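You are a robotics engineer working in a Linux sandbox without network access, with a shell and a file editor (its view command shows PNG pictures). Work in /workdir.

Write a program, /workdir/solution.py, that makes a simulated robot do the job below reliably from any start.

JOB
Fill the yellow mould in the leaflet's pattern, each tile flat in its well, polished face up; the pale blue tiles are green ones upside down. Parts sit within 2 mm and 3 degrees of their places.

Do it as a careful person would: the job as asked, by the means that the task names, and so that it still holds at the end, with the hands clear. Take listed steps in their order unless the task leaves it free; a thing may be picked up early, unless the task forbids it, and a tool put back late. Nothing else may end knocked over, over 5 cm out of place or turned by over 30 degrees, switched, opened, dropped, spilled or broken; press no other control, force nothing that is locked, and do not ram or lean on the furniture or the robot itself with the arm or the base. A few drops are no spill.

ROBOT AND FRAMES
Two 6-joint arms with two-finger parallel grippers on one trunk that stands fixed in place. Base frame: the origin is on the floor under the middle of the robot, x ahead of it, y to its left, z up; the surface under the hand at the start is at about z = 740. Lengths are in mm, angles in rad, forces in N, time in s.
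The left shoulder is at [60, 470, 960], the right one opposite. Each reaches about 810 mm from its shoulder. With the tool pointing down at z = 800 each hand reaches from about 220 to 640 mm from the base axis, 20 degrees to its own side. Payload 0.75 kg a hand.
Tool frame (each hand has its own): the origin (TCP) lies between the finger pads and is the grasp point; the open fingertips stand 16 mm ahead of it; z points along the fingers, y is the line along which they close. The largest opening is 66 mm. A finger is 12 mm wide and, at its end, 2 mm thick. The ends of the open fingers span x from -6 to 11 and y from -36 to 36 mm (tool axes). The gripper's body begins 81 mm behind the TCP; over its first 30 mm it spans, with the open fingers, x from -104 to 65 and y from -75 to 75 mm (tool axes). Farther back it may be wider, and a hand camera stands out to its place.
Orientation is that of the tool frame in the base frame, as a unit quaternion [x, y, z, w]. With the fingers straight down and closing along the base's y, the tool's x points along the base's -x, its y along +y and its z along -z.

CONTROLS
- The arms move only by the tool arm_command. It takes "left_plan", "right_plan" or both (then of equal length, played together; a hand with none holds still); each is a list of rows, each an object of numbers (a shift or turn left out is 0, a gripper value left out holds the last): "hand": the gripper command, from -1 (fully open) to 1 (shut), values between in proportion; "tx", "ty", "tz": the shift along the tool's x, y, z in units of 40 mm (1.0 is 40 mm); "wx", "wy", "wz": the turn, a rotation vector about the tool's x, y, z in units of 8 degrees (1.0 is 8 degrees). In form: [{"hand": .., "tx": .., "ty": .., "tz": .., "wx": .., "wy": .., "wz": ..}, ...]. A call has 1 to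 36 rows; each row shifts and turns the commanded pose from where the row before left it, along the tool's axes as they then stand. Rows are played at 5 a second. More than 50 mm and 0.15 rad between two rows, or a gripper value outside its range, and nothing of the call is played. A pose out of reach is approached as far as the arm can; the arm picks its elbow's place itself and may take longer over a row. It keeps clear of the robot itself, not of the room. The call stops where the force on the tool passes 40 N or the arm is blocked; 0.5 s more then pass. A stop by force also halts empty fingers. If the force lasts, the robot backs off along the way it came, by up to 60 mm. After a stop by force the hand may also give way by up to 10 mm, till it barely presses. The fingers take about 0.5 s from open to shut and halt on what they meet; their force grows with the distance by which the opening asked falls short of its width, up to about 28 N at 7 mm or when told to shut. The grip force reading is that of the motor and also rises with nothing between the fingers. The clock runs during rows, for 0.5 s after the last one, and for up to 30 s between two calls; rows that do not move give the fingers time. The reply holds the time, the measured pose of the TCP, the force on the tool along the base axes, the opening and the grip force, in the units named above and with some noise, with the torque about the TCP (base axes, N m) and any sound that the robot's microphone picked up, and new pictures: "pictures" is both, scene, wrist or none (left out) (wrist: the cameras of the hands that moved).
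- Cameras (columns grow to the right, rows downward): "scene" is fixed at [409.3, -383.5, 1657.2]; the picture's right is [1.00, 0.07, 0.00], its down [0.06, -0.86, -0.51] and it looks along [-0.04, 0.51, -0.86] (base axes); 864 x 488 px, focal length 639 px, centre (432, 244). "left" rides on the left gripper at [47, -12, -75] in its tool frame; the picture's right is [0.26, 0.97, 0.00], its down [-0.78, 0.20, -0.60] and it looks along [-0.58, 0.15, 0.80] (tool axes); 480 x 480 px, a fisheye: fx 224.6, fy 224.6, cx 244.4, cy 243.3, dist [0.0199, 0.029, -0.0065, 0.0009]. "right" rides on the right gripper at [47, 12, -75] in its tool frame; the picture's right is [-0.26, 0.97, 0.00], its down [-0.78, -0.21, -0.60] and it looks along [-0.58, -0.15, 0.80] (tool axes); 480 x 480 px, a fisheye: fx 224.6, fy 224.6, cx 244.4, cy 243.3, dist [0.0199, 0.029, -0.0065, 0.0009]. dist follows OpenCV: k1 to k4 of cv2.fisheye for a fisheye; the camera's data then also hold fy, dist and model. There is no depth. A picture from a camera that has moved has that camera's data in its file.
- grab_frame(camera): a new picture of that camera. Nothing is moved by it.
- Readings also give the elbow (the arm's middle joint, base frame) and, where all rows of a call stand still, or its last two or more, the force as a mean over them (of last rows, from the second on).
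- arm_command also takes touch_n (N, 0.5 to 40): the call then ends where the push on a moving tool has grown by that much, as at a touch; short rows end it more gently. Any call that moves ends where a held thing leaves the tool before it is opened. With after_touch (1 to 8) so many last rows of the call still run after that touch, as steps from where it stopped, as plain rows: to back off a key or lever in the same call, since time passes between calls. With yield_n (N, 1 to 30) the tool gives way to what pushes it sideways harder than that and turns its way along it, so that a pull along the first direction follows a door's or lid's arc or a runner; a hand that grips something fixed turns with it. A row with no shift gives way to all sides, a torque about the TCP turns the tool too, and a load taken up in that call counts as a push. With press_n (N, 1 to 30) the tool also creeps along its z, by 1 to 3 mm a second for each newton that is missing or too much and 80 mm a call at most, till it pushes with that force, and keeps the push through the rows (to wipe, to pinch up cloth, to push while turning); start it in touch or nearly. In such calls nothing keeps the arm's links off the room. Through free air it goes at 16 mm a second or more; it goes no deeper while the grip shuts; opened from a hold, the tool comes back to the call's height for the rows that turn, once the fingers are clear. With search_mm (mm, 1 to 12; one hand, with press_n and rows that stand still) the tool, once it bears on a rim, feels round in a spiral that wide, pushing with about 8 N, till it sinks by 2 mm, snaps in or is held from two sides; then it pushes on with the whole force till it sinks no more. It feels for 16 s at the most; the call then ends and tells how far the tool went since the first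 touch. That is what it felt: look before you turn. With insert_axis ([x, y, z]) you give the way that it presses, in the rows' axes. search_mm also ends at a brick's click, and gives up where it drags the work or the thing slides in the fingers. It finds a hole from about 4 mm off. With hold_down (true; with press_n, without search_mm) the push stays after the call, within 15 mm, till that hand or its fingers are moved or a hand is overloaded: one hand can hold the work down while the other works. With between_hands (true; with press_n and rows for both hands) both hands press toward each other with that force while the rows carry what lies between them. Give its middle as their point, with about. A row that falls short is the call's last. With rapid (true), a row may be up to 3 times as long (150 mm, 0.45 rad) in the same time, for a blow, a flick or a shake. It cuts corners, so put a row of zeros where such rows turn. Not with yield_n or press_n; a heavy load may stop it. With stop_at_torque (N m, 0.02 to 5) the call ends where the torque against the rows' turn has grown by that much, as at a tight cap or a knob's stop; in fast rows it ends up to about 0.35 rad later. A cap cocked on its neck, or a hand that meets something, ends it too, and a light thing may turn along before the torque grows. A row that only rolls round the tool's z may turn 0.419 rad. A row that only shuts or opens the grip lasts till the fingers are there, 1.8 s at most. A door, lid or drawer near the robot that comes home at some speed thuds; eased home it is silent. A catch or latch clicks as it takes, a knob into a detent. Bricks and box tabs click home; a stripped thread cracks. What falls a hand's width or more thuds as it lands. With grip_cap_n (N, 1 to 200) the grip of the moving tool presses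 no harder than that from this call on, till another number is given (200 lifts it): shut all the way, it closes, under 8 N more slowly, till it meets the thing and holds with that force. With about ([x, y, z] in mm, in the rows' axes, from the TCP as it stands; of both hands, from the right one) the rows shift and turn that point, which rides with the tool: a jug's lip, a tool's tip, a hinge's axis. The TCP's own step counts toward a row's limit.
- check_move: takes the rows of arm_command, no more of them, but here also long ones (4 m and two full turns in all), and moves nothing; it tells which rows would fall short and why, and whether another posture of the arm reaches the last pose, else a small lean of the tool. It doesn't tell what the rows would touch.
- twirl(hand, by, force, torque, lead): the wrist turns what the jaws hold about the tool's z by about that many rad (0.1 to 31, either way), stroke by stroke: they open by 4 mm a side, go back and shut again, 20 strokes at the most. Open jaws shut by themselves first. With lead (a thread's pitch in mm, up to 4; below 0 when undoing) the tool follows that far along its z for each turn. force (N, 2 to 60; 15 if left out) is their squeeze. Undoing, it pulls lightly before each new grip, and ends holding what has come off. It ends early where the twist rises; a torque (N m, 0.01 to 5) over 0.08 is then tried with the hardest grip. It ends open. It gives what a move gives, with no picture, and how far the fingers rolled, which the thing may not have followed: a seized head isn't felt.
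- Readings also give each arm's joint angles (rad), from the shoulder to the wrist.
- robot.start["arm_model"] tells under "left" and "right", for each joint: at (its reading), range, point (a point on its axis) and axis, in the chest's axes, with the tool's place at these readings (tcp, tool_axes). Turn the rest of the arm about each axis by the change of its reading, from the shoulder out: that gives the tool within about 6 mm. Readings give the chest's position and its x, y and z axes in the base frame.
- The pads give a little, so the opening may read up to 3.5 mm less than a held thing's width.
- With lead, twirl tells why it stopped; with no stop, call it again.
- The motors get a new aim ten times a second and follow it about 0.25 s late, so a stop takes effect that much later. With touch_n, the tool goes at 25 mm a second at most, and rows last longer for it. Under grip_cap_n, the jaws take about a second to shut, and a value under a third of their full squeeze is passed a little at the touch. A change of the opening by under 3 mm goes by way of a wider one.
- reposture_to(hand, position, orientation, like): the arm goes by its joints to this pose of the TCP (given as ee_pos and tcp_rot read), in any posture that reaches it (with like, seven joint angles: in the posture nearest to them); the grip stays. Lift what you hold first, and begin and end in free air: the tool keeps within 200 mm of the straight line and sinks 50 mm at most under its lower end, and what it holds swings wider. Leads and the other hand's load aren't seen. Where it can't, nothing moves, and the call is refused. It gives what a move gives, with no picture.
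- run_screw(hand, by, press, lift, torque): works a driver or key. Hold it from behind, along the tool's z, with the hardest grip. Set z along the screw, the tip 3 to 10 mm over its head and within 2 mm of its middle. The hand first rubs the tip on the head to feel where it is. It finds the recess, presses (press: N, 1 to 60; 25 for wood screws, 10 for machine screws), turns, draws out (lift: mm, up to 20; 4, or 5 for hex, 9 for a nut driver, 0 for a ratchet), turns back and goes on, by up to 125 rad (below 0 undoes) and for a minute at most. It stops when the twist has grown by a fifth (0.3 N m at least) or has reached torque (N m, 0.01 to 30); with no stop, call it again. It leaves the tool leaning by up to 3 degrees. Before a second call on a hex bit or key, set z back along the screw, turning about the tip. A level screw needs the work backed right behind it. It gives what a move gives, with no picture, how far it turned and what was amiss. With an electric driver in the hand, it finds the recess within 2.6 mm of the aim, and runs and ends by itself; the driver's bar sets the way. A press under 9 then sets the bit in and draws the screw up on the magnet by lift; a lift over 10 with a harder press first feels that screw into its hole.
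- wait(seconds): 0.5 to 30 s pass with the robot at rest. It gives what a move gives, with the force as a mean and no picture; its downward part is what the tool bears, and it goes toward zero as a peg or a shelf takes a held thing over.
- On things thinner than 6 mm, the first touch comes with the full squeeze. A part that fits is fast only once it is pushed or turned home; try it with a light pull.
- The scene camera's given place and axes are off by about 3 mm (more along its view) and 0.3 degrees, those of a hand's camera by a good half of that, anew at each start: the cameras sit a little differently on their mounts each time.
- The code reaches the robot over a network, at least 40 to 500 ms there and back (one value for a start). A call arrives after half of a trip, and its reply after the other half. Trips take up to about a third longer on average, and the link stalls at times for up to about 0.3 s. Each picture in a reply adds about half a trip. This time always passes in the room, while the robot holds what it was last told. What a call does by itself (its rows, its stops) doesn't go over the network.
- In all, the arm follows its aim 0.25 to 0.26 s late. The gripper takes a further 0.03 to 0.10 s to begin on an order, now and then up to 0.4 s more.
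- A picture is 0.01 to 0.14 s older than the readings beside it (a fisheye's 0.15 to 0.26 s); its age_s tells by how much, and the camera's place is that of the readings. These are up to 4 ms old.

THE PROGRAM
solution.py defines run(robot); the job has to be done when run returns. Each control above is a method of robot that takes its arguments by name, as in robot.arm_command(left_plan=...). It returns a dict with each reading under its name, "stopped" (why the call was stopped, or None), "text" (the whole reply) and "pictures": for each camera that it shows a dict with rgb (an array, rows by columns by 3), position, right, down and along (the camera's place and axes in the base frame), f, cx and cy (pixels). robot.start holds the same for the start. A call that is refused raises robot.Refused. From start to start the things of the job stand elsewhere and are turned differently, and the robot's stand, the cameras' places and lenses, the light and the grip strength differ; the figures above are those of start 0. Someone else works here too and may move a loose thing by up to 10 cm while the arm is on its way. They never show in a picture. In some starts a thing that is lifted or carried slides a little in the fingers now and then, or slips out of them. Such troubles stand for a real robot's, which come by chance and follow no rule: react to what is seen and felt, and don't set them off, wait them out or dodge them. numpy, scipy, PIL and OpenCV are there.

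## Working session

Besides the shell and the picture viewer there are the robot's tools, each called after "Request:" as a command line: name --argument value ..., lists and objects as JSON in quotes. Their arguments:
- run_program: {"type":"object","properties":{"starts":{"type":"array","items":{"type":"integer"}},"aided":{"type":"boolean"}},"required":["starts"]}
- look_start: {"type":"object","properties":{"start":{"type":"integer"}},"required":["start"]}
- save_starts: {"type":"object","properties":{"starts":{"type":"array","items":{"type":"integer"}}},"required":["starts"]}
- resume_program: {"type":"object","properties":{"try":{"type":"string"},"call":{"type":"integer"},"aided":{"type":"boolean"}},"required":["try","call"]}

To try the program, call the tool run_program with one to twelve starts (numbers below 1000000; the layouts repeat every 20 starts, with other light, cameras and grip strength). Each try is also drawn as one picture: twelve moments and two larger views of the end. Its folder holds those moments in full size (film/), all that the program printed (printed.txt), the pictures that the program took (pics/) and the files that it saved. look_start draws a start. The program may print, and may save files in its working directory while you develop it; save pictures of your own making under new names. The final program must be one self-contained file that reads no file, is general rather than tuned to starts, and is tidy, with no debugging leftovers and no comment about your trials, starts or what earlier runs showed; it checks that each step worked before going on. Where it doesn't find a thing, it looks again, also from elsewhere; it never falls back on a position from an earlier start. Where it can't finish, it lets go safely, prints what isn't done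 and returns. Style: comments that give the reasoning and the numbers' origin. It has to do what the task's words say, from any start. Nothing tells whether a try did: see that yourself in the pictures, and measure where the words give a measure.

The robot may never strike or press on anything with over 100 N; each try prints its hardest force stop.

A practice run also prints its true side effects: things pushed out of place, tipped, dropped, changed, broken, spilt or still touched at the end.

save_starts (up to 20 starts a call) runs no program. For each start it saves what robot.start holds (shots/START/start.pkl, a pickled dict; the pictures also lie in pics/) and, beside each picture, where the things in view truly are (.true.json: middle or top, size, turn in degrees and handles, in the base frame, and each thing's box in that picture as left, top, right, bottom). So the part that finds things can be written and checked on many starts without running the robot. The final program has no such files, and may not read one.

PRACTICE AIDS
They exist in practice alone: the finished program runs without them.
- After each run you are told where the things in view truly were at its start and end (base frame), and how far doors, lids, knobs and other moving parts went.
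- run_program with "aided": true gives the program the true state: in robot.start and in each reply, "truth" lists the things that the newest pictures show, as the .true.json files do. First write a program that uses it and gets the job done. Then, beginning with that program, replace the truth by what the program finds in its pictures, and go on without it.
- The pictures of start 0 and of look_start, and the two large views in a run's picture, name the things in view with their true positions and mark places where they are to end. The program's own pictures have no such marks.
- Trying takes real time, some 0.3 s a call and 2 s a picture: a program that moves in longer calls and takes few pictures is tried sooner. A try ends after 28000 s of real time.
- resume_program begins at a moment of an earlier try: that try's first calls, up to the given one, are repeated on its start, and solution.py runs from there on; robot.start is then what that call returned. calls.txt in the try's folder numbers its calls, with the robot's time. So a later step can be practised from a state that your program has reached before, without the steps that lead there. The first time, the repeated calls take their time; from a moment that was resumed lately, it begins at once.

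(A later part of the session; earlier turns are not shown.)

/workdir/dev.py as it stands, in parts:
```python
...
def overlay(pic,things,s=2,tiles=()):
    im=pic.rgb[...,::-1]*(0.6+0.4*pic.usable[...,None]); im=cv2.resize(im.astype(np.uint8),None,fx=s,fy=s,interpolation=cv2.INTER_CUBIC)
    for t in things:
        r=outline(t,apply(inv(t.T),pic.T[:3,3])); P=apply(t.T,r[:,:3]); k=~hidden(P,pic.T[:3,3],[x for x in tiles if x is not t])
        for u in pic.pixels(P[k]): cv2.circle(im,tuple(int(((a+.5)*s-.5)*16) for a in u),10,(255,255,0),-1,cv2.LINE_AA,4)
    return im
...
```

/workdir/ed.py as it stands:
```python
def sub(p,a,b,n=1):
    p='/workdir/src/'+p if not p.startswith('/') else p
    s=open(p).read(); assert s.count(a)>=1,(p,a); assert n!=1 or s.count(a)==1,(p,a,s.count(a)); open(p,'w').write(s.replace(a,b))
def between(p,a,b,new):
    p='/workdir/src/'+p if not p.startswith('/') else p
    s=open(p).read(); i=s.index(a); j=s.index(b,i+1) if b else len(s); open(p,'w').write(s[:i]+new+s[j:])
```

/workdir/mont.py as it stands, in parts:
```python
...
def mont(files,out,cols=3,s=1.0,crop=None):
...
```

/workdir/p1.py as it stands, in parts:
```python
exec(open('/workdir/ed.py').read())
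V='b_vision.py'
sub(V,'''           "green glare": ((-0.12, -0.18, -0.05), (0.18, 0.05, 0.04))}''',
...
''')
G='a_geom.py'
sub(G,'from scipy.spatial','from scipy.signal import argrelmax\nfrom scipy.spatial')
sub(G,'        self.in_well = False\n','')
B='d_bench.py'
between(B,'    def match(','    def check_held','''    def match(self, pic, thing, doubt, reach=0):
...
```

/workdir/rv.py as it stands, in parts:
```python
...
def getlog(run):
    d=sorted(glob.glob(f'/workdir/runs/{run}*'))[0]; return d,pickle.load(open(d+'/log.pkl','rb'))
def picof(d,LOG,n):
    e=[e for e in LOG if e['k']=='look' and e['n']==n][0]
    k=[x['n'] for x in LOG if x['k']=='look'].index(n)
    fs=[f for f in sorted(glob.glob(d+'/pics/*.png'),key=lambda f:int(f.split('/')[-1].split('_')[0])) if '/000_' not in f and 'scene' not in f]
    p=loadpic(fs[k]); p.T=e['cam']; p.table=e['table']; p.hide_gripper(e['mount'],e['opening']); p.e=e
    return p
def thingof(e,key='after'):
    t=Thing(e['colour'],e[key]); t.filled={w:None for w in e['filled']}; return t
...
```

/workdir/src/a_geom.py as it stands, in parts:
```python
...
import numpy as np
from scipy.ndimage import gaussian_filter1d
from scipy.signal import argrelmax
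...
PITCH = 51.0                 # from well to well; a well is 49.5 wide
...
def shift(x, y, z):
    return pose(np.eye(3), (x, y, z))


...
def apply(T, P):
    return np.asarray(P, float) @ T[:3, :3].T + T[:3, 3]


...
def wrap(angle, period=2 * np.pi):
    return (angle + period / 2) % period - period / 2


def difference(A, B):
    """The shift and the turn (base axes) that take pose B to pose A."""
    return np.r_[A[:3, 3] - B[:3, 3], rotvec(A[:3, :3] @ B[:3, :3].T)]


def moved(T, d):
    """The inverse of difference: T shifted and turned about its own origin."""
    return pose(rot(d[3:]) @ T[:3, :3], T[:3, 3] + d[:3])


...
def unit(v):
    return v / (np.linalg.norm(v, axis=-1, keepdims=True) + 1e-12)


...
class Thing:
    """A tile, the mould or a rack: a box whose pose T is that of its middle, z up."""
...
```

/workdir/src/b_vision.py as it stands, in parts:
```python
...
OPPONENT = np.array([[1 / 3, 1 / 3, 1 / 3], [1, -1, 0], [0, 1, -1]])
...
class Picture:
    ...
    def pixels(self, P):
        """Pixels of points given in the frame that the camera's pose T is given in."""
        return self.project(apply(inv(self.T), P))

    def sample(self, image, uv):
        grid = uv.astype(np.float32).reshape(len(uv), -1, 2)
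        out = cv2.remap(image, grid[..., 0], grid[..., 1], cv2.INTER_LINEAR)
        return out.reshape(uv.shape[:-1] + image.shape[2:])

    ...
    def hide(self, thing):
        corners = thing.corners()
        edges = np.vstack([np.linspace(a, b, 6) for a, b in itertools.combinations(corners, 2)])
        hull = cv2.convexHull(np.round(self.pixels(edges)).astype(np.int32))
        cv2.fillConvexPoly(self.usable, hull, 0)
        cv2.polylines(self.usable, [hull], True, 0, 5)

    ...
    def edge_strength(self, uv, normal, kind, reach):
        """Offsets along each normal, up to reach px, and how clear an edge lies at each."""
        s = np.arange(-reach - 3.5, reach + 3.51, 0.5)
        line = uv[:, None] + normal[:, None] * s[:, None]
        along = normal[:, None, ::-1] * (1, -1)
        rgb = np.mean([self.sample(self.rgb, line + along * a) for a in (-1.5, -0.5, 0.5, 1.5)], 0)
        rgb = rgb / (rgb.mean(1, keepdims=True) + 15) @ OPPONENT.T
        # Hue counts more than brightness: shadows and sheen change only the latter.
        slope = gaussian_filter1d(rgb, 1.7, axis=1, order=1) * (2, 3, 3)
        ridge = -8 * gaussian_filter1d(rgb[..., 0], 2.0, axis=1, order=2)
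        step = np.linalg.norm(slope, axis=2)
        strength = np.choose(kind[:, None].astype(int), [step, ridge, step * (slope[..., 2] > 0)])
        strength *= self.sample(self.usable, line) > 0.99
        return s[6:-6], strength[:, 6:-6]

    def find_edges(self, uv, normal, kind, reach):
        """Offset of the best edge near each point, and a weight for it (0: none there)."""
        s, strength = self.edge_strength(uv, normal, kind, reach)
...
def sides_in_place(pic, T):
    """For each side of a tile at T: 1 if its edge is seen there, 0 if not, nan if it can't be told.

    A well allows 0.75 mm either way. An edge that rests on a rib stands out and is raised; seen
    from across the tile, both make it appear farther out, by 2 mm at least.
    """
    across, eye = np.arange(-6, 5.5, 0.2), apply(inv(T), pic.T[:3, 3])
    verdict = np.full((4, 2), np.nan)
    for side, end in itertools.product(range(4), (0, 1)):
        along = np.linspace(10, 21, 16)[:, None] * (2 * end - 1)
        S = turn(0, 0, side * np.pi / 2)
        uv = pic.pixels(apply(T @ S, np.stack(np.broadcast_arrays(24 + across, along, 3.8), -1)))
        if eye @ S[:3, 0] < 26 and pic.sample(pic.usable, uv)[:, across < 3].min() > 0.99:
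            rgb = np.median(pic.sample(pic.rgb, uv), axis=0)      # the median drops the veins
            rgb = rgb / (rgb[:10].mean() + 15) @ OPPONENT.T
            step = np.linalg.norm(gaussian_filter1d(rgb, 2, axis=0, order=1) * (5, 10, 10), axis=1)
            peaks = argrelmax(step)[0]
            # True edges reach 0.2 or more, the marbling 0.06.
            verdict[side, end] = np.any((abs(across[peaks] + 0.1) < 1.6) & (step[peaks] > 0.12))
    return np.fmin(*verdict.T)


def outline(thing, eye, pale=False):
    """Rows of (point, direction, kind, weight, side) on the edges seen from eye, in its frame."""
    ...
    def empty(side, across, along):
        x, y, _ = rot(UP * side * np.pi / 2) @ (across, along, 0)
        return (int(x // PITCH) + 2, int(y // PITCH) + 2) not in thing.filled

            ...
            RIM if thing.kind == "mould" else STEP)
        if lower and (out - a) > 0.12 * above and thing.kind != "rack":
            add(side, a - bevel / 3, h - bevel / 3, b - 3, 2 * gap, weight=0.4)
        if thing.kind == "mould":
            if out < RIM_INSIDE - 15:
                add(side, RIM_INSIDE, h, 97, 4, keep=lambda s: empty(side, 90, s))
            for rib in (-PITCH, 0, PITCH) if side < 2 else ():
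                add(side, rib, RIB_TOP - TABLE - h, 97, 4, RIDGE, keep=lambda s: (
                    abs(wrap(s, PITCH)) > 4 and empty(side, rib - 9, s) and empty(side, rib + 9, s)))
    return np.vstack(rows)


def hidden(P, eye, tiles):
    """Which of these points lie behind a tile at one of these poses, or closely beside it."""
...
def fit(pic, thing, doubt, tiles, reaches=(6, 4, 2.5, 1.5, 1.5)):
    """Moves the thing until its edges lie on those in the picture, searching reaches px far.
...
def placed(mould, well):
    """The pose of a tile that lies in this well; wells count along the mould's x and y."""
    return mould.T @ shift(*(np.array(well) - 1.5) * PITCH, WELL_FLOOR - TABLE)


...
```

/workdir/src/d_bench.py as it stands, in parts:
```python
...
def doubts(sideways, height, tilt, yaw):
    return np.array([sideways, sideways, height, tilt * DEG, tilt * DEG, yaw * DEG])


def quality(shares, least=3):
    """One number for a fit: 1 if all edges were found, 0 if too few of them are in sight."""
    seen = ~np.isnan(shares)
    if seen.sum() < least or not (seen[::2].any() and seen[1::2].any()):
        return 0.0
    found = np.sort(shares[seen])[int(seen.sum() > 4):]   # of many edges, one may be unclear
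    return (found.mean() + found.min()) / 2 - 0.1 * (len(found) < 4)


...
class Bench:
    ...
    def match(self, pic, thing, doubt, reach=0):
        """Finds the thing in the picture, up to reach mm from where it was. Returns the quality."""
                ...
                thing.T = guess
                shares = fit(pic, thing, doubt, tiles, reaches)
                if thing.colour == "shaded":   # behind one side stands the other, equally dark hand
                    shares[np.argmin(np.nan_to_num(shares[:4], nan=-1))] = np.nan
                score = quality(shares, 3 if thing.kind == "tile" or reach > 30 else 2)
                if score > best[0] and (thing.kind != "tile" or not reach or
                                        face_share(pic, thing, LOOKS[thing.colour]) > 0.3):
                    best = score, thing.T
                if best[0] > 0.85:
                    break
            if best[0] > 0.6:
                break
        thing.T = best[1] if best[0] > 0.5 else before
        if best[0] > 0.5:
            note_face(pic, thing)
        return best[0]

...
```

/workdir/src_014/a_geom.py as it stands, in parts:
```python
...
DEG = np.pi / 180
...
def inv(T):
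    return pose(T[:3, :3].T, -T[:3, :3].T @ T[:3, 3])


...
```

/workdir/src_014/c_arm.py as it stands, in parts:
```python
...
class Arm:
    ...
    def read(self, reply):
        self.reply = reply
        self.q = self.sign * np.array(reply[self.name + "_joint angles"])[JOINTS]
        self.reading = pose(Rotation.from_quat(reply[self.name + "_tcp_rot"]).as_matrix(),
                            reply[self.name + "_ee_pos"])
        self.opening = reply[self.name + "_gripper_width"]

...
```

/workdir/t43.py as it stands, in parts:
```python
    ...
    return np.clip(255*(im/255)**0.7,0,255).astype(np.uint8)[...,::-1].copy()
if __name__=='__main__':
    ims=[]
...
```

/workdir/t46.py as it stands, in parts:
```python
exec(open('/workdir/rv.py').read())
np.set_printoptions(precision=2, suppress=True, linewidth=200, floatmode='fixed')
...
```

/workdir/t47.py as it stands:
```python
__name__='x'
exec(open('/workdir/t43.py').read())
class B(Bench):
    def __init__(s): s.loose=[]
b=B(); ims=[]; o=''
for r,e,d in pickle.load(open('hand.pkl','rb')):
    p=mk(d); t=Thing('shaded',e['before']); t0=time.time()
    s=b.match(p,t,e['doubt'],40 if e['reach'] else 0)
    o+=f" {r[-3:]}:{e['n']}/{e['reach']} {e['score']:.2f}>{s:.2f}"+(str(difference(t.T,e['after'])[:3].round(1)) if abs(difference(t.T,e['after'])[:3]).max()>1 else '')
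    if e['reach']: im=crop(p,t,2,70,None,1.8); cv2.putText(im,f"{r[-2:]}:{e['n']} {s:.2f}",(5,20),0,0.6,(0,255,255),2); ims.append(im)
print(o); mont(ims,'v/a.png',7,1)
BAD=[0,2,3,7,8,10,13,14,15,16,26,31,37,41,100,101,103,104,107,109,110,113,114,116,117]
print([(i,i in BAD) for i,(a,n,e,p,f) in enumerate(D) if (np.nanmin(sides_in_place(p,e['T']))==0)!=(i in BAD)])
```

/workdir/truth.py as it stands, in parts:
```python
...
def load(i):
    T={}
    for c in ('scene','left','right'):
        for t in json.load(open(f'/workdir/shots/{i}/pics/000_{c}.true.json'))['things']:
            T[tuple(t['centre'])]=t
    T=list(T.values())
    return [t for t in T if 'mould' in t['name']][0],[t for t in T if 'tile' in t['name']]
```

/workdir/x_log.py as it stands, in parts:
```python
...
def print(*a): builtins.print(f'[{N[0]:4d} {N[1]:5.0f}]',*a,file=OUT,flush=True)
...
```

```bash
cd /workdir; python3 - <<'E'
exec(open('/workdir/ed.py').read())
sub('b_vision.py','(abs(across[peaks] + 0.1) < 1.6)','(abs(across[peaks] + 0.2) < 1.5)')
E
python3 t47.py | tail -1; cat > t37.py <<'E'
# replays all mould matches of the runs; prints those that are weak or changed
exec(open('/workdir/rv.py').read())
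class B(Bench):
    def __init__(s): pass
b=B()
for run in sys.argv[1:]:
    d,L=getlog(run); o=''; S=[]
    for n in sorted({e['n'] for e in L if e['k']=='match' and e['colour']=='mould'}):
        p=picof(d,L,n); es=[e for e in L if e['k']=='match' and e['n']==n]
        h=[e for e in es if e['held']]; e=[e for e in es if e['colour']=='mould'][0]; p.T=e['cam']
        if h: p.hide(thingof(h[-1]))
        t=thingof(e,'before'); b.loose=[Thing('red',T) for T in e['loose']]
        s=b.match(p,t,e['doubt'],e['reach']); dd=difference(t.T,e['after']); big=abs(np.r_[dd[:3],dd[3:]/DEG*2]).max()>1.0; S.append((e['score'],s))
        if big or min(s,e['score'])<0.62: o+=f" {n}:{e['score']:.2f}>{s:.2f}"+(f"{np.round(np.r_[dd[:3],dd[3:]/DEG],1)}".replace('  ',' ') if big else '')
    print(run,len(S),np.mean(S,0),o)
E
(python3 t37.py 014_start17 014_start18 014_start0 > o1.txt &  python3 t37.py 014_start6 014_start3 014_start5 > o2.txt; wait); cat o1.txt o2.txt
```

```text
[(5, False), (6, False), (17, False), (61, False), (64, False), (96, False), (118, False)]
014_start17 102 [0.85 0.87]  179:0.41>0.63[-8.8 -1.  3.5 0.9 -0.5 0.4] 210:0.97>0.88[-0.2 2.9 -0.1 -0.1 -0. -0.1] 297:0.89>0.96[-4.6 -0.6 -0.  0.5 -1.1 -0.4] 308:0.88>0.99[-4.5 -0.6 0.  0.5 -1. -0.4] 317:0.50>0.36[ 3.2 -0.  0.1 0.5 -0.  1.4] 340:0.56>0.99[ 1. -0.8 3.4 0.1 2.3 0.4] 344:0.58>0.54 351:0.66>0.60 355:0.57>0.55 361:0.63>0.95[ 0.1 -0.9 2.7 -0.1 1.6 0.3] 494:0.52>0.27 501:0.79>0.44 505:0.61>0.60 507:1.00>0.93[ 5.2 0.1 -1.7 0.1 1.5 -0.1] 531:0.77>0.84[ 0.1 -0.1 3.5 -0.7 2.  0.1] 535:0.55>0.76 538:0.61>0.77 545:0.58>0.80 548:0.60>0.74 555:0.60>0.84 560:0.58>0.77[ 0.5 0.2 5.5 0.  0.5 -0. ] 564:0.59>0.71 571:0.61>0.77 576:0.59>0.80 583:0.61>0.83 587:0.60>0.83 596:0.63>0.81[ 0.9 0.1 5.2 0.2 0.5 -0. ] 628:0.40>0.69
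014_start18 41 [0.93 0.94]  24:0.49>0.99[-11.3 -10.9 -0.9 -0.8  0.2 -0.1] 82:0.84>0.86[-3.3 0.9 0. -0.1 0.1 0.1]
014_start0 99 [0.91 0.93]  208:0.58>0.91 395:0.90>0.99[-4.3 -0.9 0.1 0.6 -1. -0.4] 409:0.66>0.97[-5. -1.2 0.7 0.4 -1.2 -0.6] 415:0.68>1.00[-5.2 -1.2 0.7 0.4 -1.4 -0.7] 433:0.77>1.00[-4.3 -1.  0.5 0.5 -1.3 -0.5] 435:0.70>1.00[-4.7 -1.  0.7 0.3 -1.3 -0.6] 440:0.61>1.00[-5.1 -1.  0.9 -0. -1.4 -0.6] 443:0.59>0.97[-5.1 -1.  0.9 0. -1.4 -0.6]
014_start6 95 [0.91 0.89]  132:0.72>0.88[-3.2 0.6 -0.1 -0. -0.1 0.2] 276:0.91>0.82[-2.3 0.5 0.1 -0.1 -0.5 0.2] 284:0.94>0.79[-2.2 0.6 0. -0. -0.2 0.3] 298:0.42>0.63[-11.2 -6.8 -0.7 -0.8  0.7 -1.7] 365:0.38>0.38 483:0.98>1.00[ 2.5 4.8 3.8 1.3 -1.2 -0.8] 502:0.63>0.96[-1.7 1.  1.7 -0.2 0.3 -0.2] 505:0.76>0.78[-1.1 2.1 2.5 0.7 0.2 -0.2] 518:0.89>0.74[-1.6 1.1 1.7 0.8 0.2 -0.6] 726:0.82>0.65[-0.2 -0.6 -0.2 0.5 0.2 0.1] 733:0.56>0.69 776:0.44>0.73
014_start3 90 [0.91 0.9 ]  269:0.99>0.99[-0.1 -0.2 -0.6 -0.5 0.2 -0.2] 313:0.41>0.41 422:1.00>0.90[-0.1 -0. -1.3 -0.6 0.6 -0. ] 426:0.68>0.46[-1.6 0.4 0.4 0.2 -0.1 0.2] 550:0.74>0.62[-0. -0. -0.9 -0.5 0.6 -0. ] 566:0.90>0.90[ 1.3 -1.4 -1.5 0.  0.1 0. ] 604:0.58>0.90 608:0.79>0.79[-0.2 -0.1 0.6 -0.3 0.5 -0. ]
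014_start5 74 [0.92 0.89]  374:0.68>0.79[ 0.4 3.5 1. -0.6 1.5 0.1] 377:0.80>0.69[ 0.3 3.3 2. -0.5 0.4 0.1] 382:0.67>0.66[ 0.5 3.1 1.9 -0.2 0.5 -0. ] 387:0.86>0.90[ 0.2 -0.5 -1.1 0.1 0.3 -0.1] 452:0.76>0.60[ 0. -0. -0.1 0.  0.5 -0. ] 459:0.59>0.90 463:0.75>0.61
```

View /workdir/v/a.png

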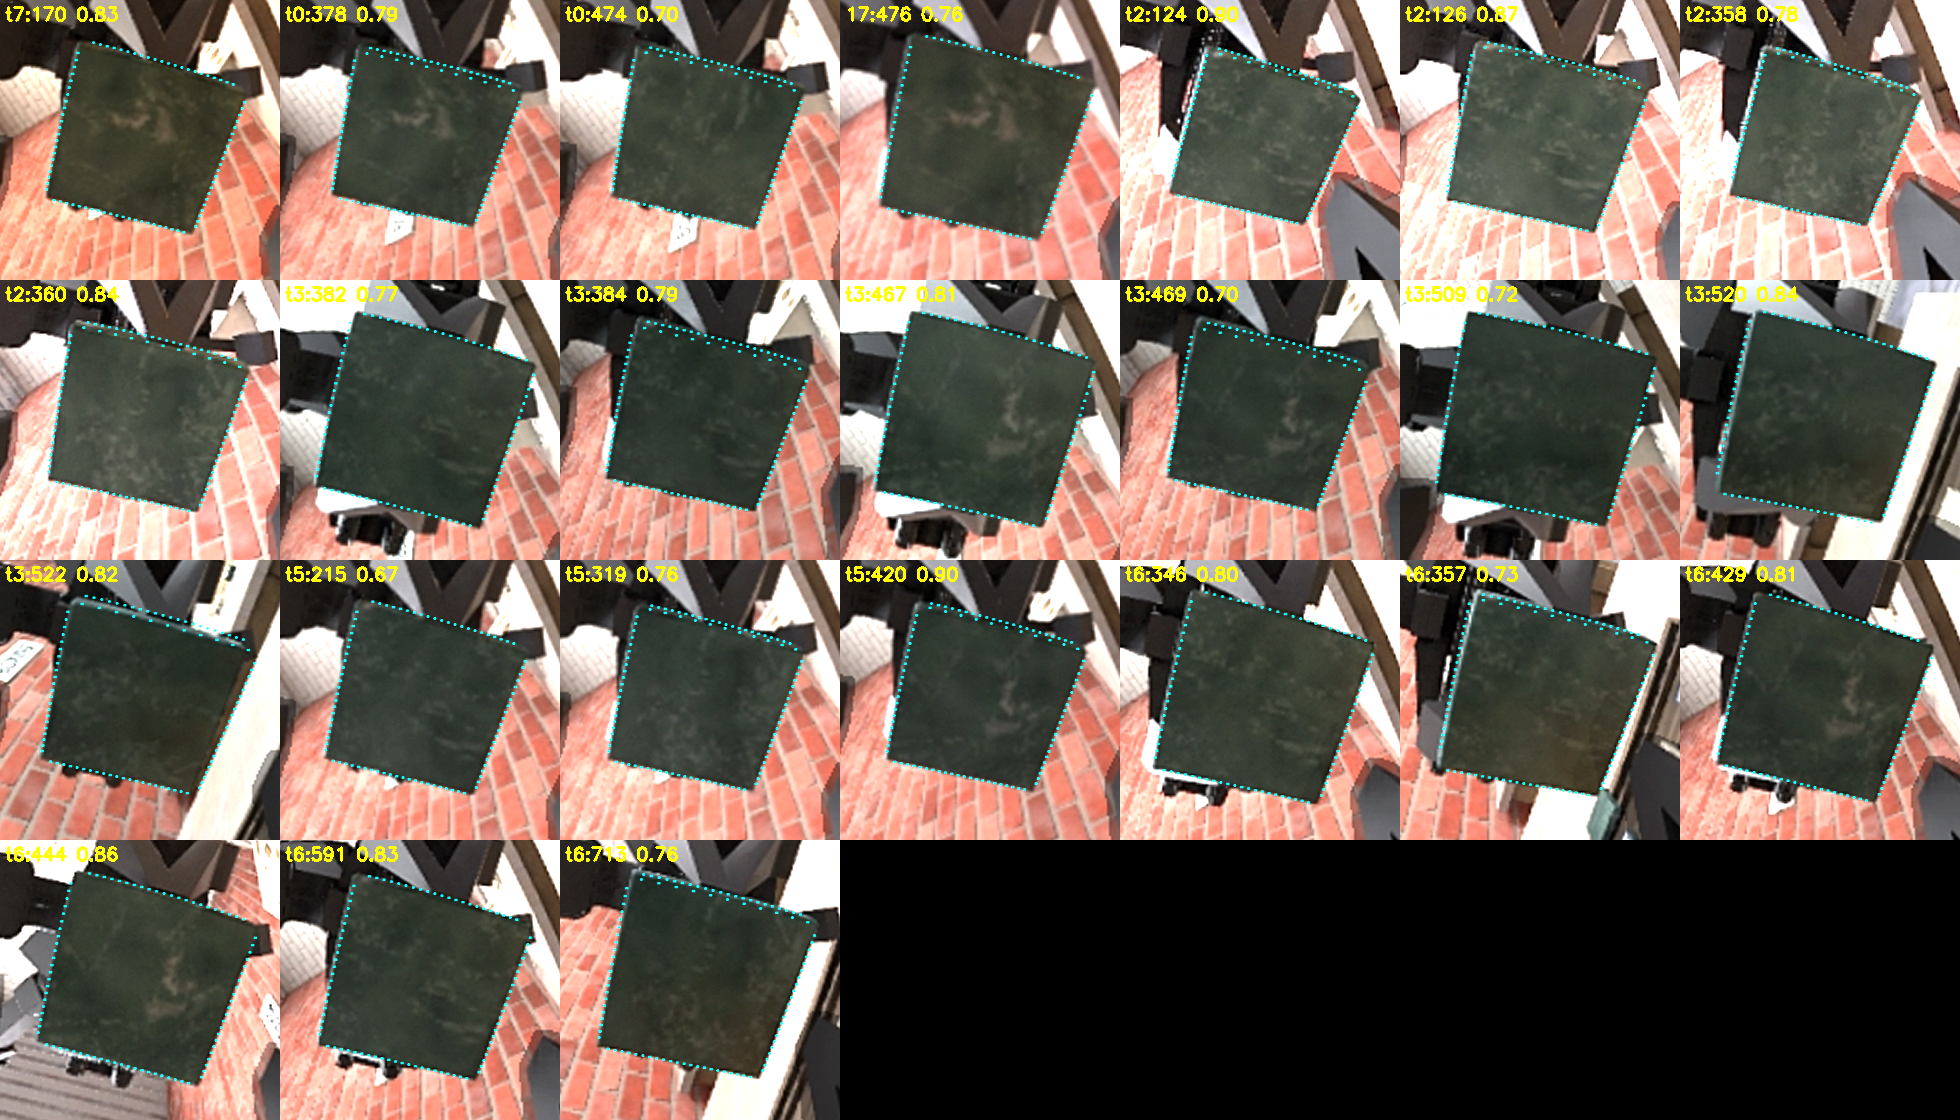

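```bash
cd /workdir; cat > t48.py <<'E'
# old (magenta) against new (cyan) mould fit
exec(open('/workdir/rv.py').read())
class B(Bench):
    def __init__(s): pass
b=B(); ims=[]
for a in sys.argv[1:]:
    r,n=a.split(':'); n=int(n); d,L=getlog(r.replace('/','_start')+'/' if 0 else r.replace('/','_start')) if 0 else (None,None)
    d='/workdir/runs/'+r.replace('/','_start'); L=pickle.load(open(d+'/log.pkl','rb'))
    p=picof(d,L,n); es=[e for e in L if e['k']=='match' and e['n']==n]
    h=[e for e in es if e['held']]; e=[e for e in es if e['colour']=='mould'][0]; p.T=e['cam']
    if h: p.hide(thingof(h[-1]))
    t=thingof(e,'before'); b.loose=[Thing('red',T) for T in e['loose']]
    s=b.match(p,t,e['doubt'],e['reach']); o=thingof(e)
    im=overlay(p,[],2)
    for th,c in ((o,(255,0,255)),(t,(255,255,0))):
        r_=outline(th,apply(inv(th.T),p.T[:3,3])); P=apply(th.T,r_[:,:3]); k=~hidden(P,p.T[:3,3],[placed(th,w) for w in th.filled])&(unit(p.T[:3,3]-P)[:,2]>0.5)
        for u in p.pixels(P[k]): cv2.circle(im,tuple(int(((a+.5)*2-.5)*16) for a in u),16,c,-1,cv2.LINE_AA,4)
    cv2.putText(im,f"{a} {e['score']:.2f}>{s:.2f}",(5,20),0,0.7,(255,255,255),2); ims.append(im[:640])
    print(a,e['reach'],fit(p,t,e['doubt']*.01,e['loose'],(1.5,)),fit(p,o,e['doubt']*.01,e['loose'],(1.5,)))
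mont(ims,'v/a.png',2,1)
E
python3 t48.py 014/17:297 014/17:507 014/18:82 014/6:276 014/6:483 014/5:374
```

```text
014/17:297 0 [1.   0.95  nan  nan 0.94 1.  ] [0.96 0.95  nan  nan 0.45 0.86]
014/17:507 30 [0.93 1.   0.19  nan 0.91 1.  ] [1.   0.99 1.    nan 1.   1.  ]
014/18:82 0 [ nan 1.    nan 1.   0.81 0.85] [ nan 1.    nan 1.   0.74 1.  ]
014/6:276 0 [ nan 1.    nan 1.   0.74 0.88] [ nan 0.97  nan 1.   0.66 0.88]
014/6:483 20 [nan nan  1.  1.  1.  1.] [ nan  nan 0.98 1.   1.   1.  ]
014/5:374 30 [ nan  nan 0.92 0.85  nan 1.  ] [ nan  nan 0.94 0.61  nan 0.59]
```

View /workdir/v/a.png

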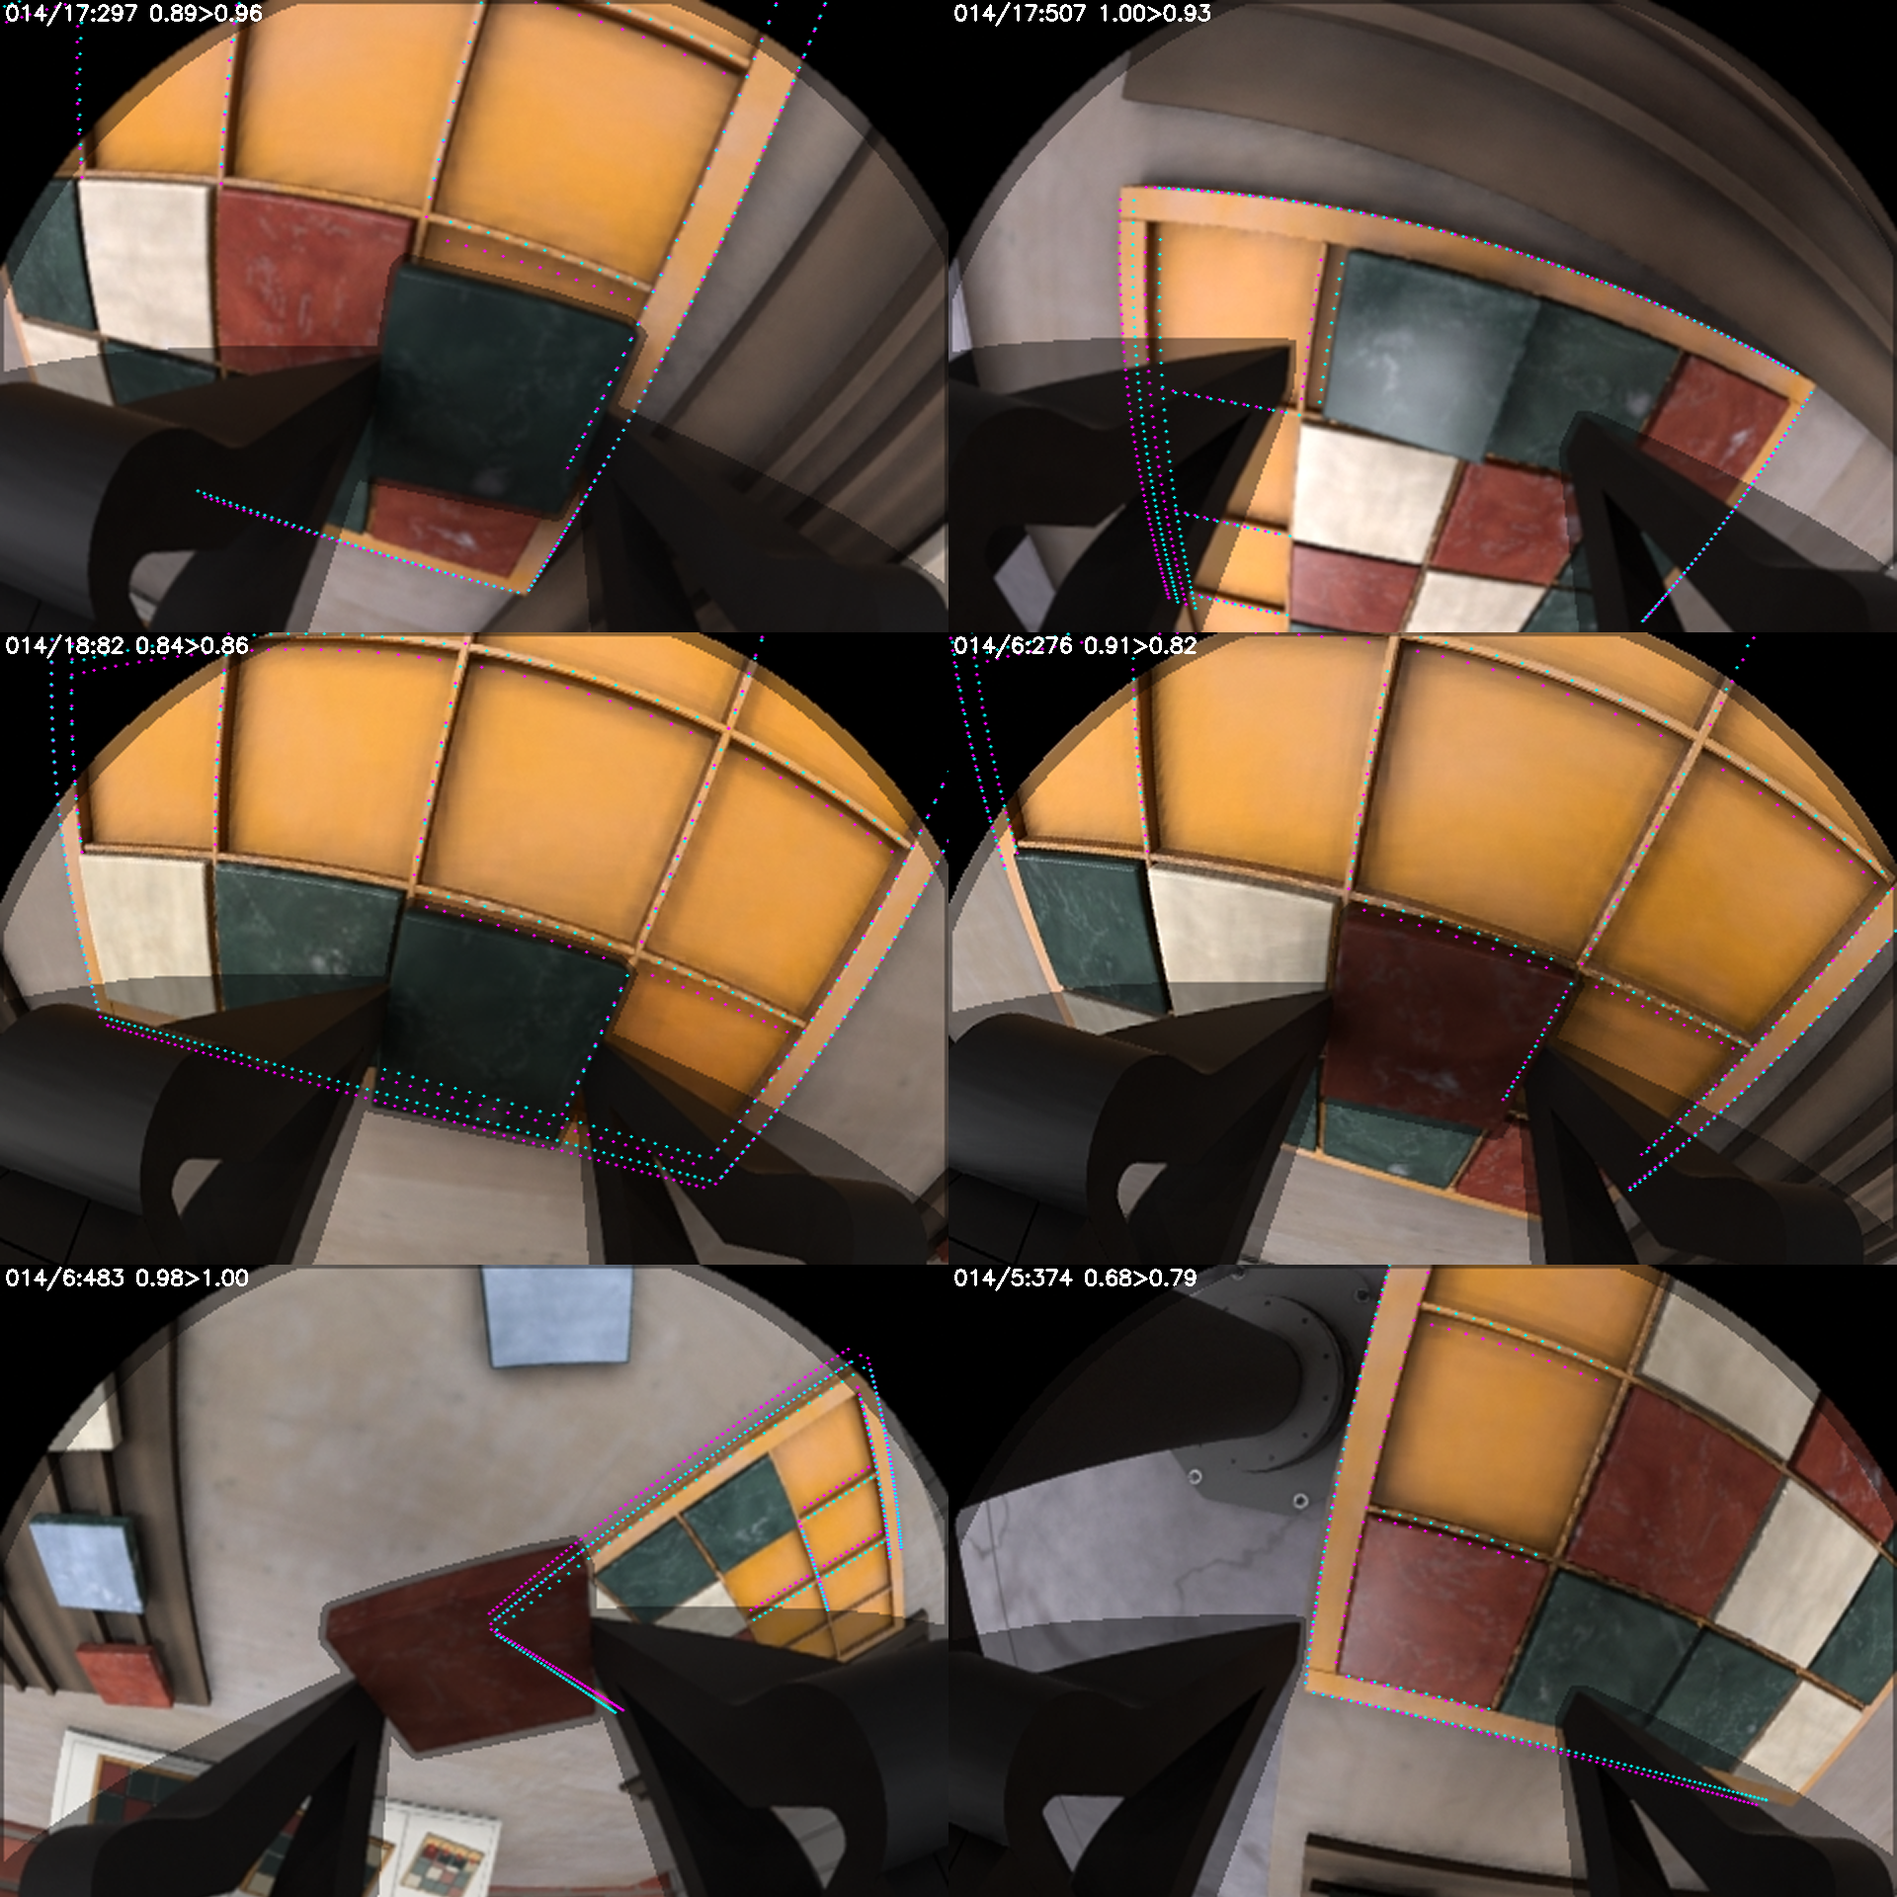

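```bash
cd /workdir; cat > t49.py <<'E'
# cache of all mould matches
exec(open('/workdir/rv.py').read())
out=[]
for d in sorted(glob.glob('/workdir/runs/014*')):
    if d[-1]=='2': continue
    L=pickle.load(open(d+'/log.pkl','rb'))
    for n in sorted({e['n'] for e in L if e['k']=='match' and e['colour']=='mould'}):
        p=picof(d,L,n); es=[e for e in L if e['k']=='match' and e['n']==n]
        h=[e for e in es if e['held']]; e=[e for e in es if e['colour']=='mould'][0]; p.T=e['cam']
        if h: p.hide(thingof(h[-1]))
        out.append((d.split('start')[-1],e,dict(rgb=p.rgb.astype(np.uint8),T=p.T,table=p.table,usable=p.usable.astype(np.uint8),focal=p.focal,centre=p.centre,dist=p.dist)))
pickle.dump(out,open('moulds.pkl','wb')); print(len(out))
E
python3 t49.py; cat > t50.py <<'E'
exec(open('/workdir/rv.py').read())
def mk(d):
    p=Picture.__new__(Picture); p.__dict__.update(d); p.rgb=d['rgb'].astype(np.float32); p.usable=d['usable'].astype(np.float32); p.smooth=cv2.GaussianBlur(p.rgb,(0,0),0.7); return p
M=pickle.load(open('moulds.pkl','rb'))
if __name__=='__main__':
  tr,fa={},{}
  for r,e,d in M[::2]:
    if e['score']<0.95: continue
    p=mk(d); t=thingof(e); eye=p.T[:3,3]; rows=outline(t,apply(inv(t.T),eye)); P=apply(t.T,rows[:,:3])
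    k=(p.sample(p.usable,p.pixels(P)[:,None])[:,0]>0.99)&~hidden(P,eye,[placed(t,w) for w in t.filled])&(unit(eye-P)[:,2]>0.5)
    rows,P=rows[k],P[k]; D=rows[:,3:6]@t.T[:3,:3].T
    uv=p.pixels(P); nm=unit((p.pixels(P+0.1*D)-uv)[:,::-1]*(1,-1)); s,S=p.edge_strength(uv,nm,rows[:,6],12)
    pk=np.zeros_like(S); pk[:,1:-1]=S[:,1:-1]*((S[:,1:-1]>S[:,:-2])&(S[:,1:-1]>=S[:,2:]))
    for kind in (0,1,2):
        m=rows[:,6]==kind
        tr.setdefault((kind,r),[]).extend(pk[m][:,abs(s)<=1].max(1)); fa.setdefault((kind,r),[]).extend(pk[m][:,abs(s)>=3].max(1))
  for k in sorted(tr): print(k,len(tr[k]),'true',np.percentile(tr[k],[3,10,25,50,90]).round(2),'false',np.percentile(fa[k],[25,50,75,90,97]).round(2))
E
python3 t50.py
```

```text
623
(0, '0') 865 true [0.12 0.17 0.21 0.24 0.36] false [0.06 0.14 0.16 0.19 0.25]
(0, '17') 646 true [0.15 0.17 0.19 0.24 0.32] false [0.08 0.13 0.16 0.2  0.23]
(0, '18') 215 true [0.11 0.17 0.22 0.27 0.38] false [0.06 0.12 0.15 0.17 0.2 ]
(0, '3') 825 true [0.12 0.15 0.2  0.27 0.37] false [0.11 0.15 0.17 0.19 0.21]
(0, '5') 750 true [0.14 0.17 0.2  0.28 0.38] false [0.1  0.14 0.17 0.21 0.26]
(0, '6') 793 true [0.15 0.19 0.23 0.29 0.39] false [0.08 0.15 0.18 0.21 0.31]
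(0, '7') 944 true [0.01 0.19 0.22 0.27 0.39] false [0.1  0.16 0.19 0.24 0.35]
(1, '0') 1992 true [0.04 0.14 0.26 0.31 0.43] false [0.04 0.08 0.11 0.14 0.17]
(1, '17') 990 true [0.03 0.08 0.2  0.25 0.34] false [0.03 0.05 0.08 0.1  0.13]
(1, '18') 611 true [0.2  0.27 0.31 0.35 0.47] false [0.06 0.08 0.1  0.12 0.14]
(1, '3') 1593 true [0.03 0.08 0.15 0.29 0.41] false [0.03 0.05 0.09 0.14 0.17]
(1, '5') 1497 true [0.07 0.13 0.21 0.29 0.39] false [0.04 0.07 0.1  0.13 0.17]
(1, '6') 1766 true [0.06 0.12 0.26 0.36 0.48] false [0.04 0.07 0.1  0.13 0.17]
(1, '7') 2720 true [0.07 0.2  0.29 0.34 0.45] false [0.05 0.08 0.11 0.13 0.16]
(2, '0') 2076 true [0.12 0.14 0.15 0.18 0.22] false [0.02 0.03 0.13 0.26 0.33]
(2, '17') 2078 true [0.11 0.13 0.14 0.17 0.23] false [0.01 0.02 0.08 0.19 0.28]
(2, '18') 468 true [0.11 0.12 0.14 0.16 0.22] false [0.01 0.02 0.11 0.21 0.34]
(2, '3') 2392 true [0.12 0.14 0.15 0.17 0.21] false [0.02 0.03 0.13 0.25 0.3 ]
(2, '5') 2167 true [0.11 0.13 0.15 0.17 0.24] false [0.01 0.03 0.1  0.21 0.35]
(2, '6') 1853 true [0.   0.13 0.16 0.18 0.26] false [0.02 0.03 0.17 0.26 0.34]
(2, '7') 2554 true [0.12 0.13 0.15 0.18 0.26] false [0.01 0.03 0.21 0.31 0.35]
```

```bash
cd /workdir; cat > t51.py <<'E'
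__name__='x'
exec(open('/workdir/t50.py').read())
R=[]
for r,e,d in M[::2]:
    if e['score']<0.97: continue
    p=mk(d); t=thingof(e); eye=p.T[:3,3]; rows=outline(t,apply(inv(t.T),eye)); P=apply(t.T,rows[:,:3])
    k=(rows[:,6]==1)&(p.sample(p.usable,p.pixels(P)[:,None])[:,0]>0.99)&~hidden(P,eye,[placed(t,w) for w in t.filled])&(unit(eye-P)[:,2]>0.5)
    if k.sum()<5: continue
    rows,P=rows[k],P[k]; D=rows[:,3:6]@t.T[:3,:3].T
    uv=p.pixels(P); nm=unit((p.pixels(P+0.1*D)-uv)[:,::-1]*(1,-1)); s=np.arange(-15.5,15.51,.5)
    line=uv[:,None]+nm[:,None]*s[:,None]; al=nm[:,None,::-1]*(1,-1)
    rgb=np.mean([p.sample(p.rgb,line+al*a) for a in (-1.5,-.5,.5,1.5)],0); ok=p.sample(p.usable,line).min(1)>.99
    R.append((rgb/(rgb.mean(1,keepdims=True)+15))[ok])
R=np.vstack(R); print(R.shape)
def ev(name,S):
    pk=np.zeros_like(S); pk[:,1:-1]=S[:,1:-1]*((S[:,1:-1]>S[:,:-2])&(S[:,1:-1]>=S[:,2:]))
    a=pk[:,abs(s)<=1].max(1); b=pk[:,(abs(s)>=3)&(abs(s)<=11)].max(1)
    print(name,'true',np.percentile(a,[3,10,25,50]).round(3),'false',np.percentile(b,[50,75,90,97]).round(3),'true above false90',(a>np.percentile(b,90)).mean().round(3))
for cn,w in (('mean',(1/3,1/3,1/3)),('blue',(0,0,1)),('b-r',(-.3,0,1.3))):
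    I=R@w
    for sg in (1.5,2,2.5): ev(f'{cn} d2 {sg}',-8*gaussian_filter1d(I,sg,axis=1,order=2))
    for dd in (4,5,6):
        G=gaussian_filter1d(I,1,axis=1); ev(f'{cn} two {dd}',G-np.maximum(np.roll(G,dd,1),np.roll(G,-dd,1)))
E
python3 t51.py
```

```text
(6998, 63, 3)
mean d2 1.5 true [0.15 0.29 0.37 0.44] false [0.12 0.17 0.21 0.26] true above false90 0.952
mean d2 2 true [0.1  0.21 0.28 0.33] false [0.07 0.1  0.13 0.17] true above false90 0.955
mean d2 2.5 true [0.06 0.15 0.2  0.24] false [0.04 0.07 0.09 0.11] true above false90 0.953
mean two 4 true [-0.    0.04  0.1   0.18] false [-0.    0.01  0.01  0.03] true above false90 0.943
mean two 5 true [-0.    0.04  0.1   0.2 ] false [0.   0.01 0.02 0.04] true above false90 0.936
mean two 6 true [-0.    0.04  0.1   0.2 ] false [-0.    0.    0.02  0.04] true above false90 0.933
blue d2 1.5 true [0.24 0.4  0.52 0.64] false [0.18 0.24 0.31 0.38] true above false90 0.954
blue d2 2 true [0.15 0.3  0.39 0.47] false [0.1  0.14 0.18 0.23] true above false90 0.96
blue d2 2.5 true [0.09 0.21 0.28 0.34] false [0.06 0.09 0.12 0.15] true above false90 0.96
blue two 4 true [0.04 0.12 0.2  0.32] false [0.01 0.02 0.04 0.07] true above false90 0.968
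blue two 5 true [0.03 0.12 0.22 0.36] false [0.01 0.02 0.04 0.07] true above false90 0.964
blue two 6 true [0.02 0.12 0.22 0.38] false [0.   0.02 0.04 0.07] true above false90 0.963
b-r d2 1.5 true [0.28 0.47 0.6  0.74] false [0.21 0.29 0.36 0.44] true above false90 0.951
b-r d2 2 true [0.18 0.34 0.45 0.55] false [0.12 0.17 0.22 0.27] true above false90 0.962
b-r d2 2.5 true [0.11 0.24 0.32 0.4 ] false [0.07 0.1  0.14 0.18] true above false90 0.96
b-r two 4 true [0.06 0.15 0.26 0.39] false [0.01 0.03 0.06 0.1 ] true above false90 0.969
b-r two 5 true [0.05 0.16 0.28 0.45] false [0.01 0.03 0.06 0.1 ] true above false90 0.968
b-r two 6 true [0.05 0.16 0.28 0.47] false [0.01 0.03 0.05 0.09] true above false90 0.966
```

```bash
cd /workdir; cat > t52.py <<'E'
__name__='x'
exec(open('/workdir/t50.py').read())
class B(Bench):
    def __init__(s): s.loose=[]
b=B(); rng=np.random.default_rng(0); part=int(sys.argv[1]); res=[]
for r,e,d in M[part::6]:
    p=mk(d)
    if p.T[2,3]>900: continue
    spot=p.T[:3,3]+p.T[:3,2]*0; spot=apply(p.T,(0,-10,0)); ray=p.T[:3,:3]@unit(np.array([0,-0.12,1])); spot=p.T[:3,3]+ray*(747-p.T[2,3])/ray[2]
    base=e['after'] if e['score']>0.5 else e['before']; out=[]
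    for k in range(5):
        dd=np.r_[rng.normal(0,[2.5,2.5,1.0]),rng.normal(0,[.3,.3,.6])*DEG]*(k>0)
        T=shift(*spot)@moved(np.eye(4),dd)@shift(*-spot)@base
        t=thingof(e); t.T=T; s=b.match(p,t,doubts(2,1.5,.4,1.5),0)
        out.append((s,apply(inv(t.T),spot)))
    ref=max(out,key=lambda o:o[0])[1]
    res+=[(r,e['n'],s,np.abs(q-ref)[:2].max(),abs(q-ref)[2]) for s,q in out]
a=np.array([x[2:] for x in res]); ok=a[:,0]>0.5
print(len(a),'fail',(~ok).sum(),'xy err',np.percentile(a[ok,1],[50,90,97,99]).round(2),'>1.2:',(a[ok,1]>1.2).sum(),'z',np.percentile(a[ok,2],[50,90,97]).round(2),'score',np.percentile(a[:,0],[5,25,50]).round(2))
print(sorted({f'{x[0]}:{x[1]}' for x in res if x[2]<=0.5}),sorted({f'{x[0]}:{x[1]}({x[2]:.2f})' for x in res if x[2]>0.5 and x[3]>1.2}))
E
(python3 t52.py 0 > o1.txt & python3 t52.py 3 > o2.txt; wait; cat o1.txt o2.txt)
python3 - <<'E'
exec(open('/workdir/ed.py').read())
V='b_vision.py'
between(V,"        rgb = rgb / (rgb.mean(1, keepdims=True) + 15) @ OPPONENT.T","        strength *= self","""        rgb = rgb / (rgb.mean(1, keepdims=True) + 15)
        # Hue counts more than brightness: shadows and sheen change only the latter.
        slope = gaussian_filter1d(rgb @ OPPONENT.T, 1.7, axis=1, order=1) * (2, 3, 3)
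        step = np.linalg.norm(slope, axis=2)
        # A rib's top is paler than what lies on both sides of it, unlike the fringe of its shadow.
        blue = gaussian_filter1d(rgb[..., 2], 1, axis=1)
        pale = blue - np.maximum(np.roll(blue, 4, axis=1), np.roll(blue, -4, axis=1))
        ridge = -8 * gaussian_filter1d(rgb.mean(2), 2.0, axis=1, order=2)
        ridge *= maximum_filter1d(pale, 5, axis=1) > 0.07
        strength = np.choose(kind[:, None].astype(int), [step, ridge, step * (slope[..., 2] > 0)])
""")
sub('a_geom.py','import gaussian_filter1d','import gaussian_filter1d, maximum_filter1d')
sub(V,'abs(wrap(s, PITCH)) > 4 and empty(side, rib - 9, s) and empty(side, rib + 9, s)))','abs(wrap(s, PITCH)) > 4 and (empty(side, rib - 9, s) or empty(side, rib + 9, s))))')
B='d_bench.py'
sub(B,'''    found = np.sort(shares[seen])[int(seen.sum() > 4):]   # of many edges, one may be unclear
    return (found.mean() + found.min()) / 2 - 0.1 * (len(found) < 4)''','''    found = np.sort(shares[seen])
    worst = found[int(len(found) > 4)]     # of many edges, one may be unclear
    return (found.mean() + worst) / 2 - 0.1 * (len(found) < 4)''')
sub(B,'if best[0] > 0.85:','if best[0] > 0.93:')
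E
(python3 t52.py 0 > o1.txt & python3 t52.py 3 > o2.txt; wait; cat o1.txt o2.txt)
```

```text
475 fail 8 xy err [0.02 0.24 2.6  3.5 ] >1.2: 25 z [0.02 0.38 1.35] score [0.7  0.87 0.95]
['17:355', '3:426', '5:297', '5:377', '6:620'] ['0:100(0.95)', '0:415(0.68)', '0:415(0.86)', '0:47(1.00)', '17:355(0.50)', '18:125(0.95)', '18:156(0.91)', '3:137(0.99)', '3:168(0.93)', '5:408(0.87)', '5:95(0.90)', '6:620(0.84)', '6:733(0.69)', '7:353(0.86)', '7:643(0.85)', '7:643(0.87)']
465 fail 3 xy err [0.02 0.47 3.02 8.74] >1.2: 37 z [0.02 0.37 1.17] score [0.69 0.86 0.91]
['17:340', '5:440'] ['0:265(0.84)', '0:265(0.86)', '0:395(0.70)', '17:491(0.92)', '18:142(0.94)', '18:142(0.96)', '3:188(0.86)', '3:352(0.88)', '3:550(0.55)', '3:550(0.66)', '5:334(0.68)', '5:334(0.69)', '5:334(0.70)', '5:334(0.71)', '5:367(0.65)', '5:396(0.81)', '6:127(0.86)', '6:183(0.85)', '6:279(0.87)', '6:279(0.90)', '6:518(0.51)', '6:608(0.93)', '7:435(0.87)', '7:472(0.86)', '7:472(0.88)', '7:652(0.78)']
475 fail 13 xy err [0.01 0.07 0.25 1.14] >1.2: 5 z [0.02 0.21 0.39] score [0.57 0.77 0.9 ]
['17:355', '17:505', '17:535', '17:596', '3:426', '6:505', '6:620'] ['6:733(0.69)', '7:353(0.57)', '7:353(0.59)', '7:353(0.61)']
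465 fail 21 xy err [0.01 0.07 0.23 7.81] >1.2: 8 z [0.02 0.21 0.42] score [0.53 0.75 0.88]
['0:216', '0:395', '17:217', '17:340', '17:516', '17:548', '5:367', '5:396', '6:518', '7:634'] ['17:491(0.61)', '17:491(0.62)', '17:491(0.64)', '5:334(0.61)', '5:334(0.62)', '6:279(0.67)']
```

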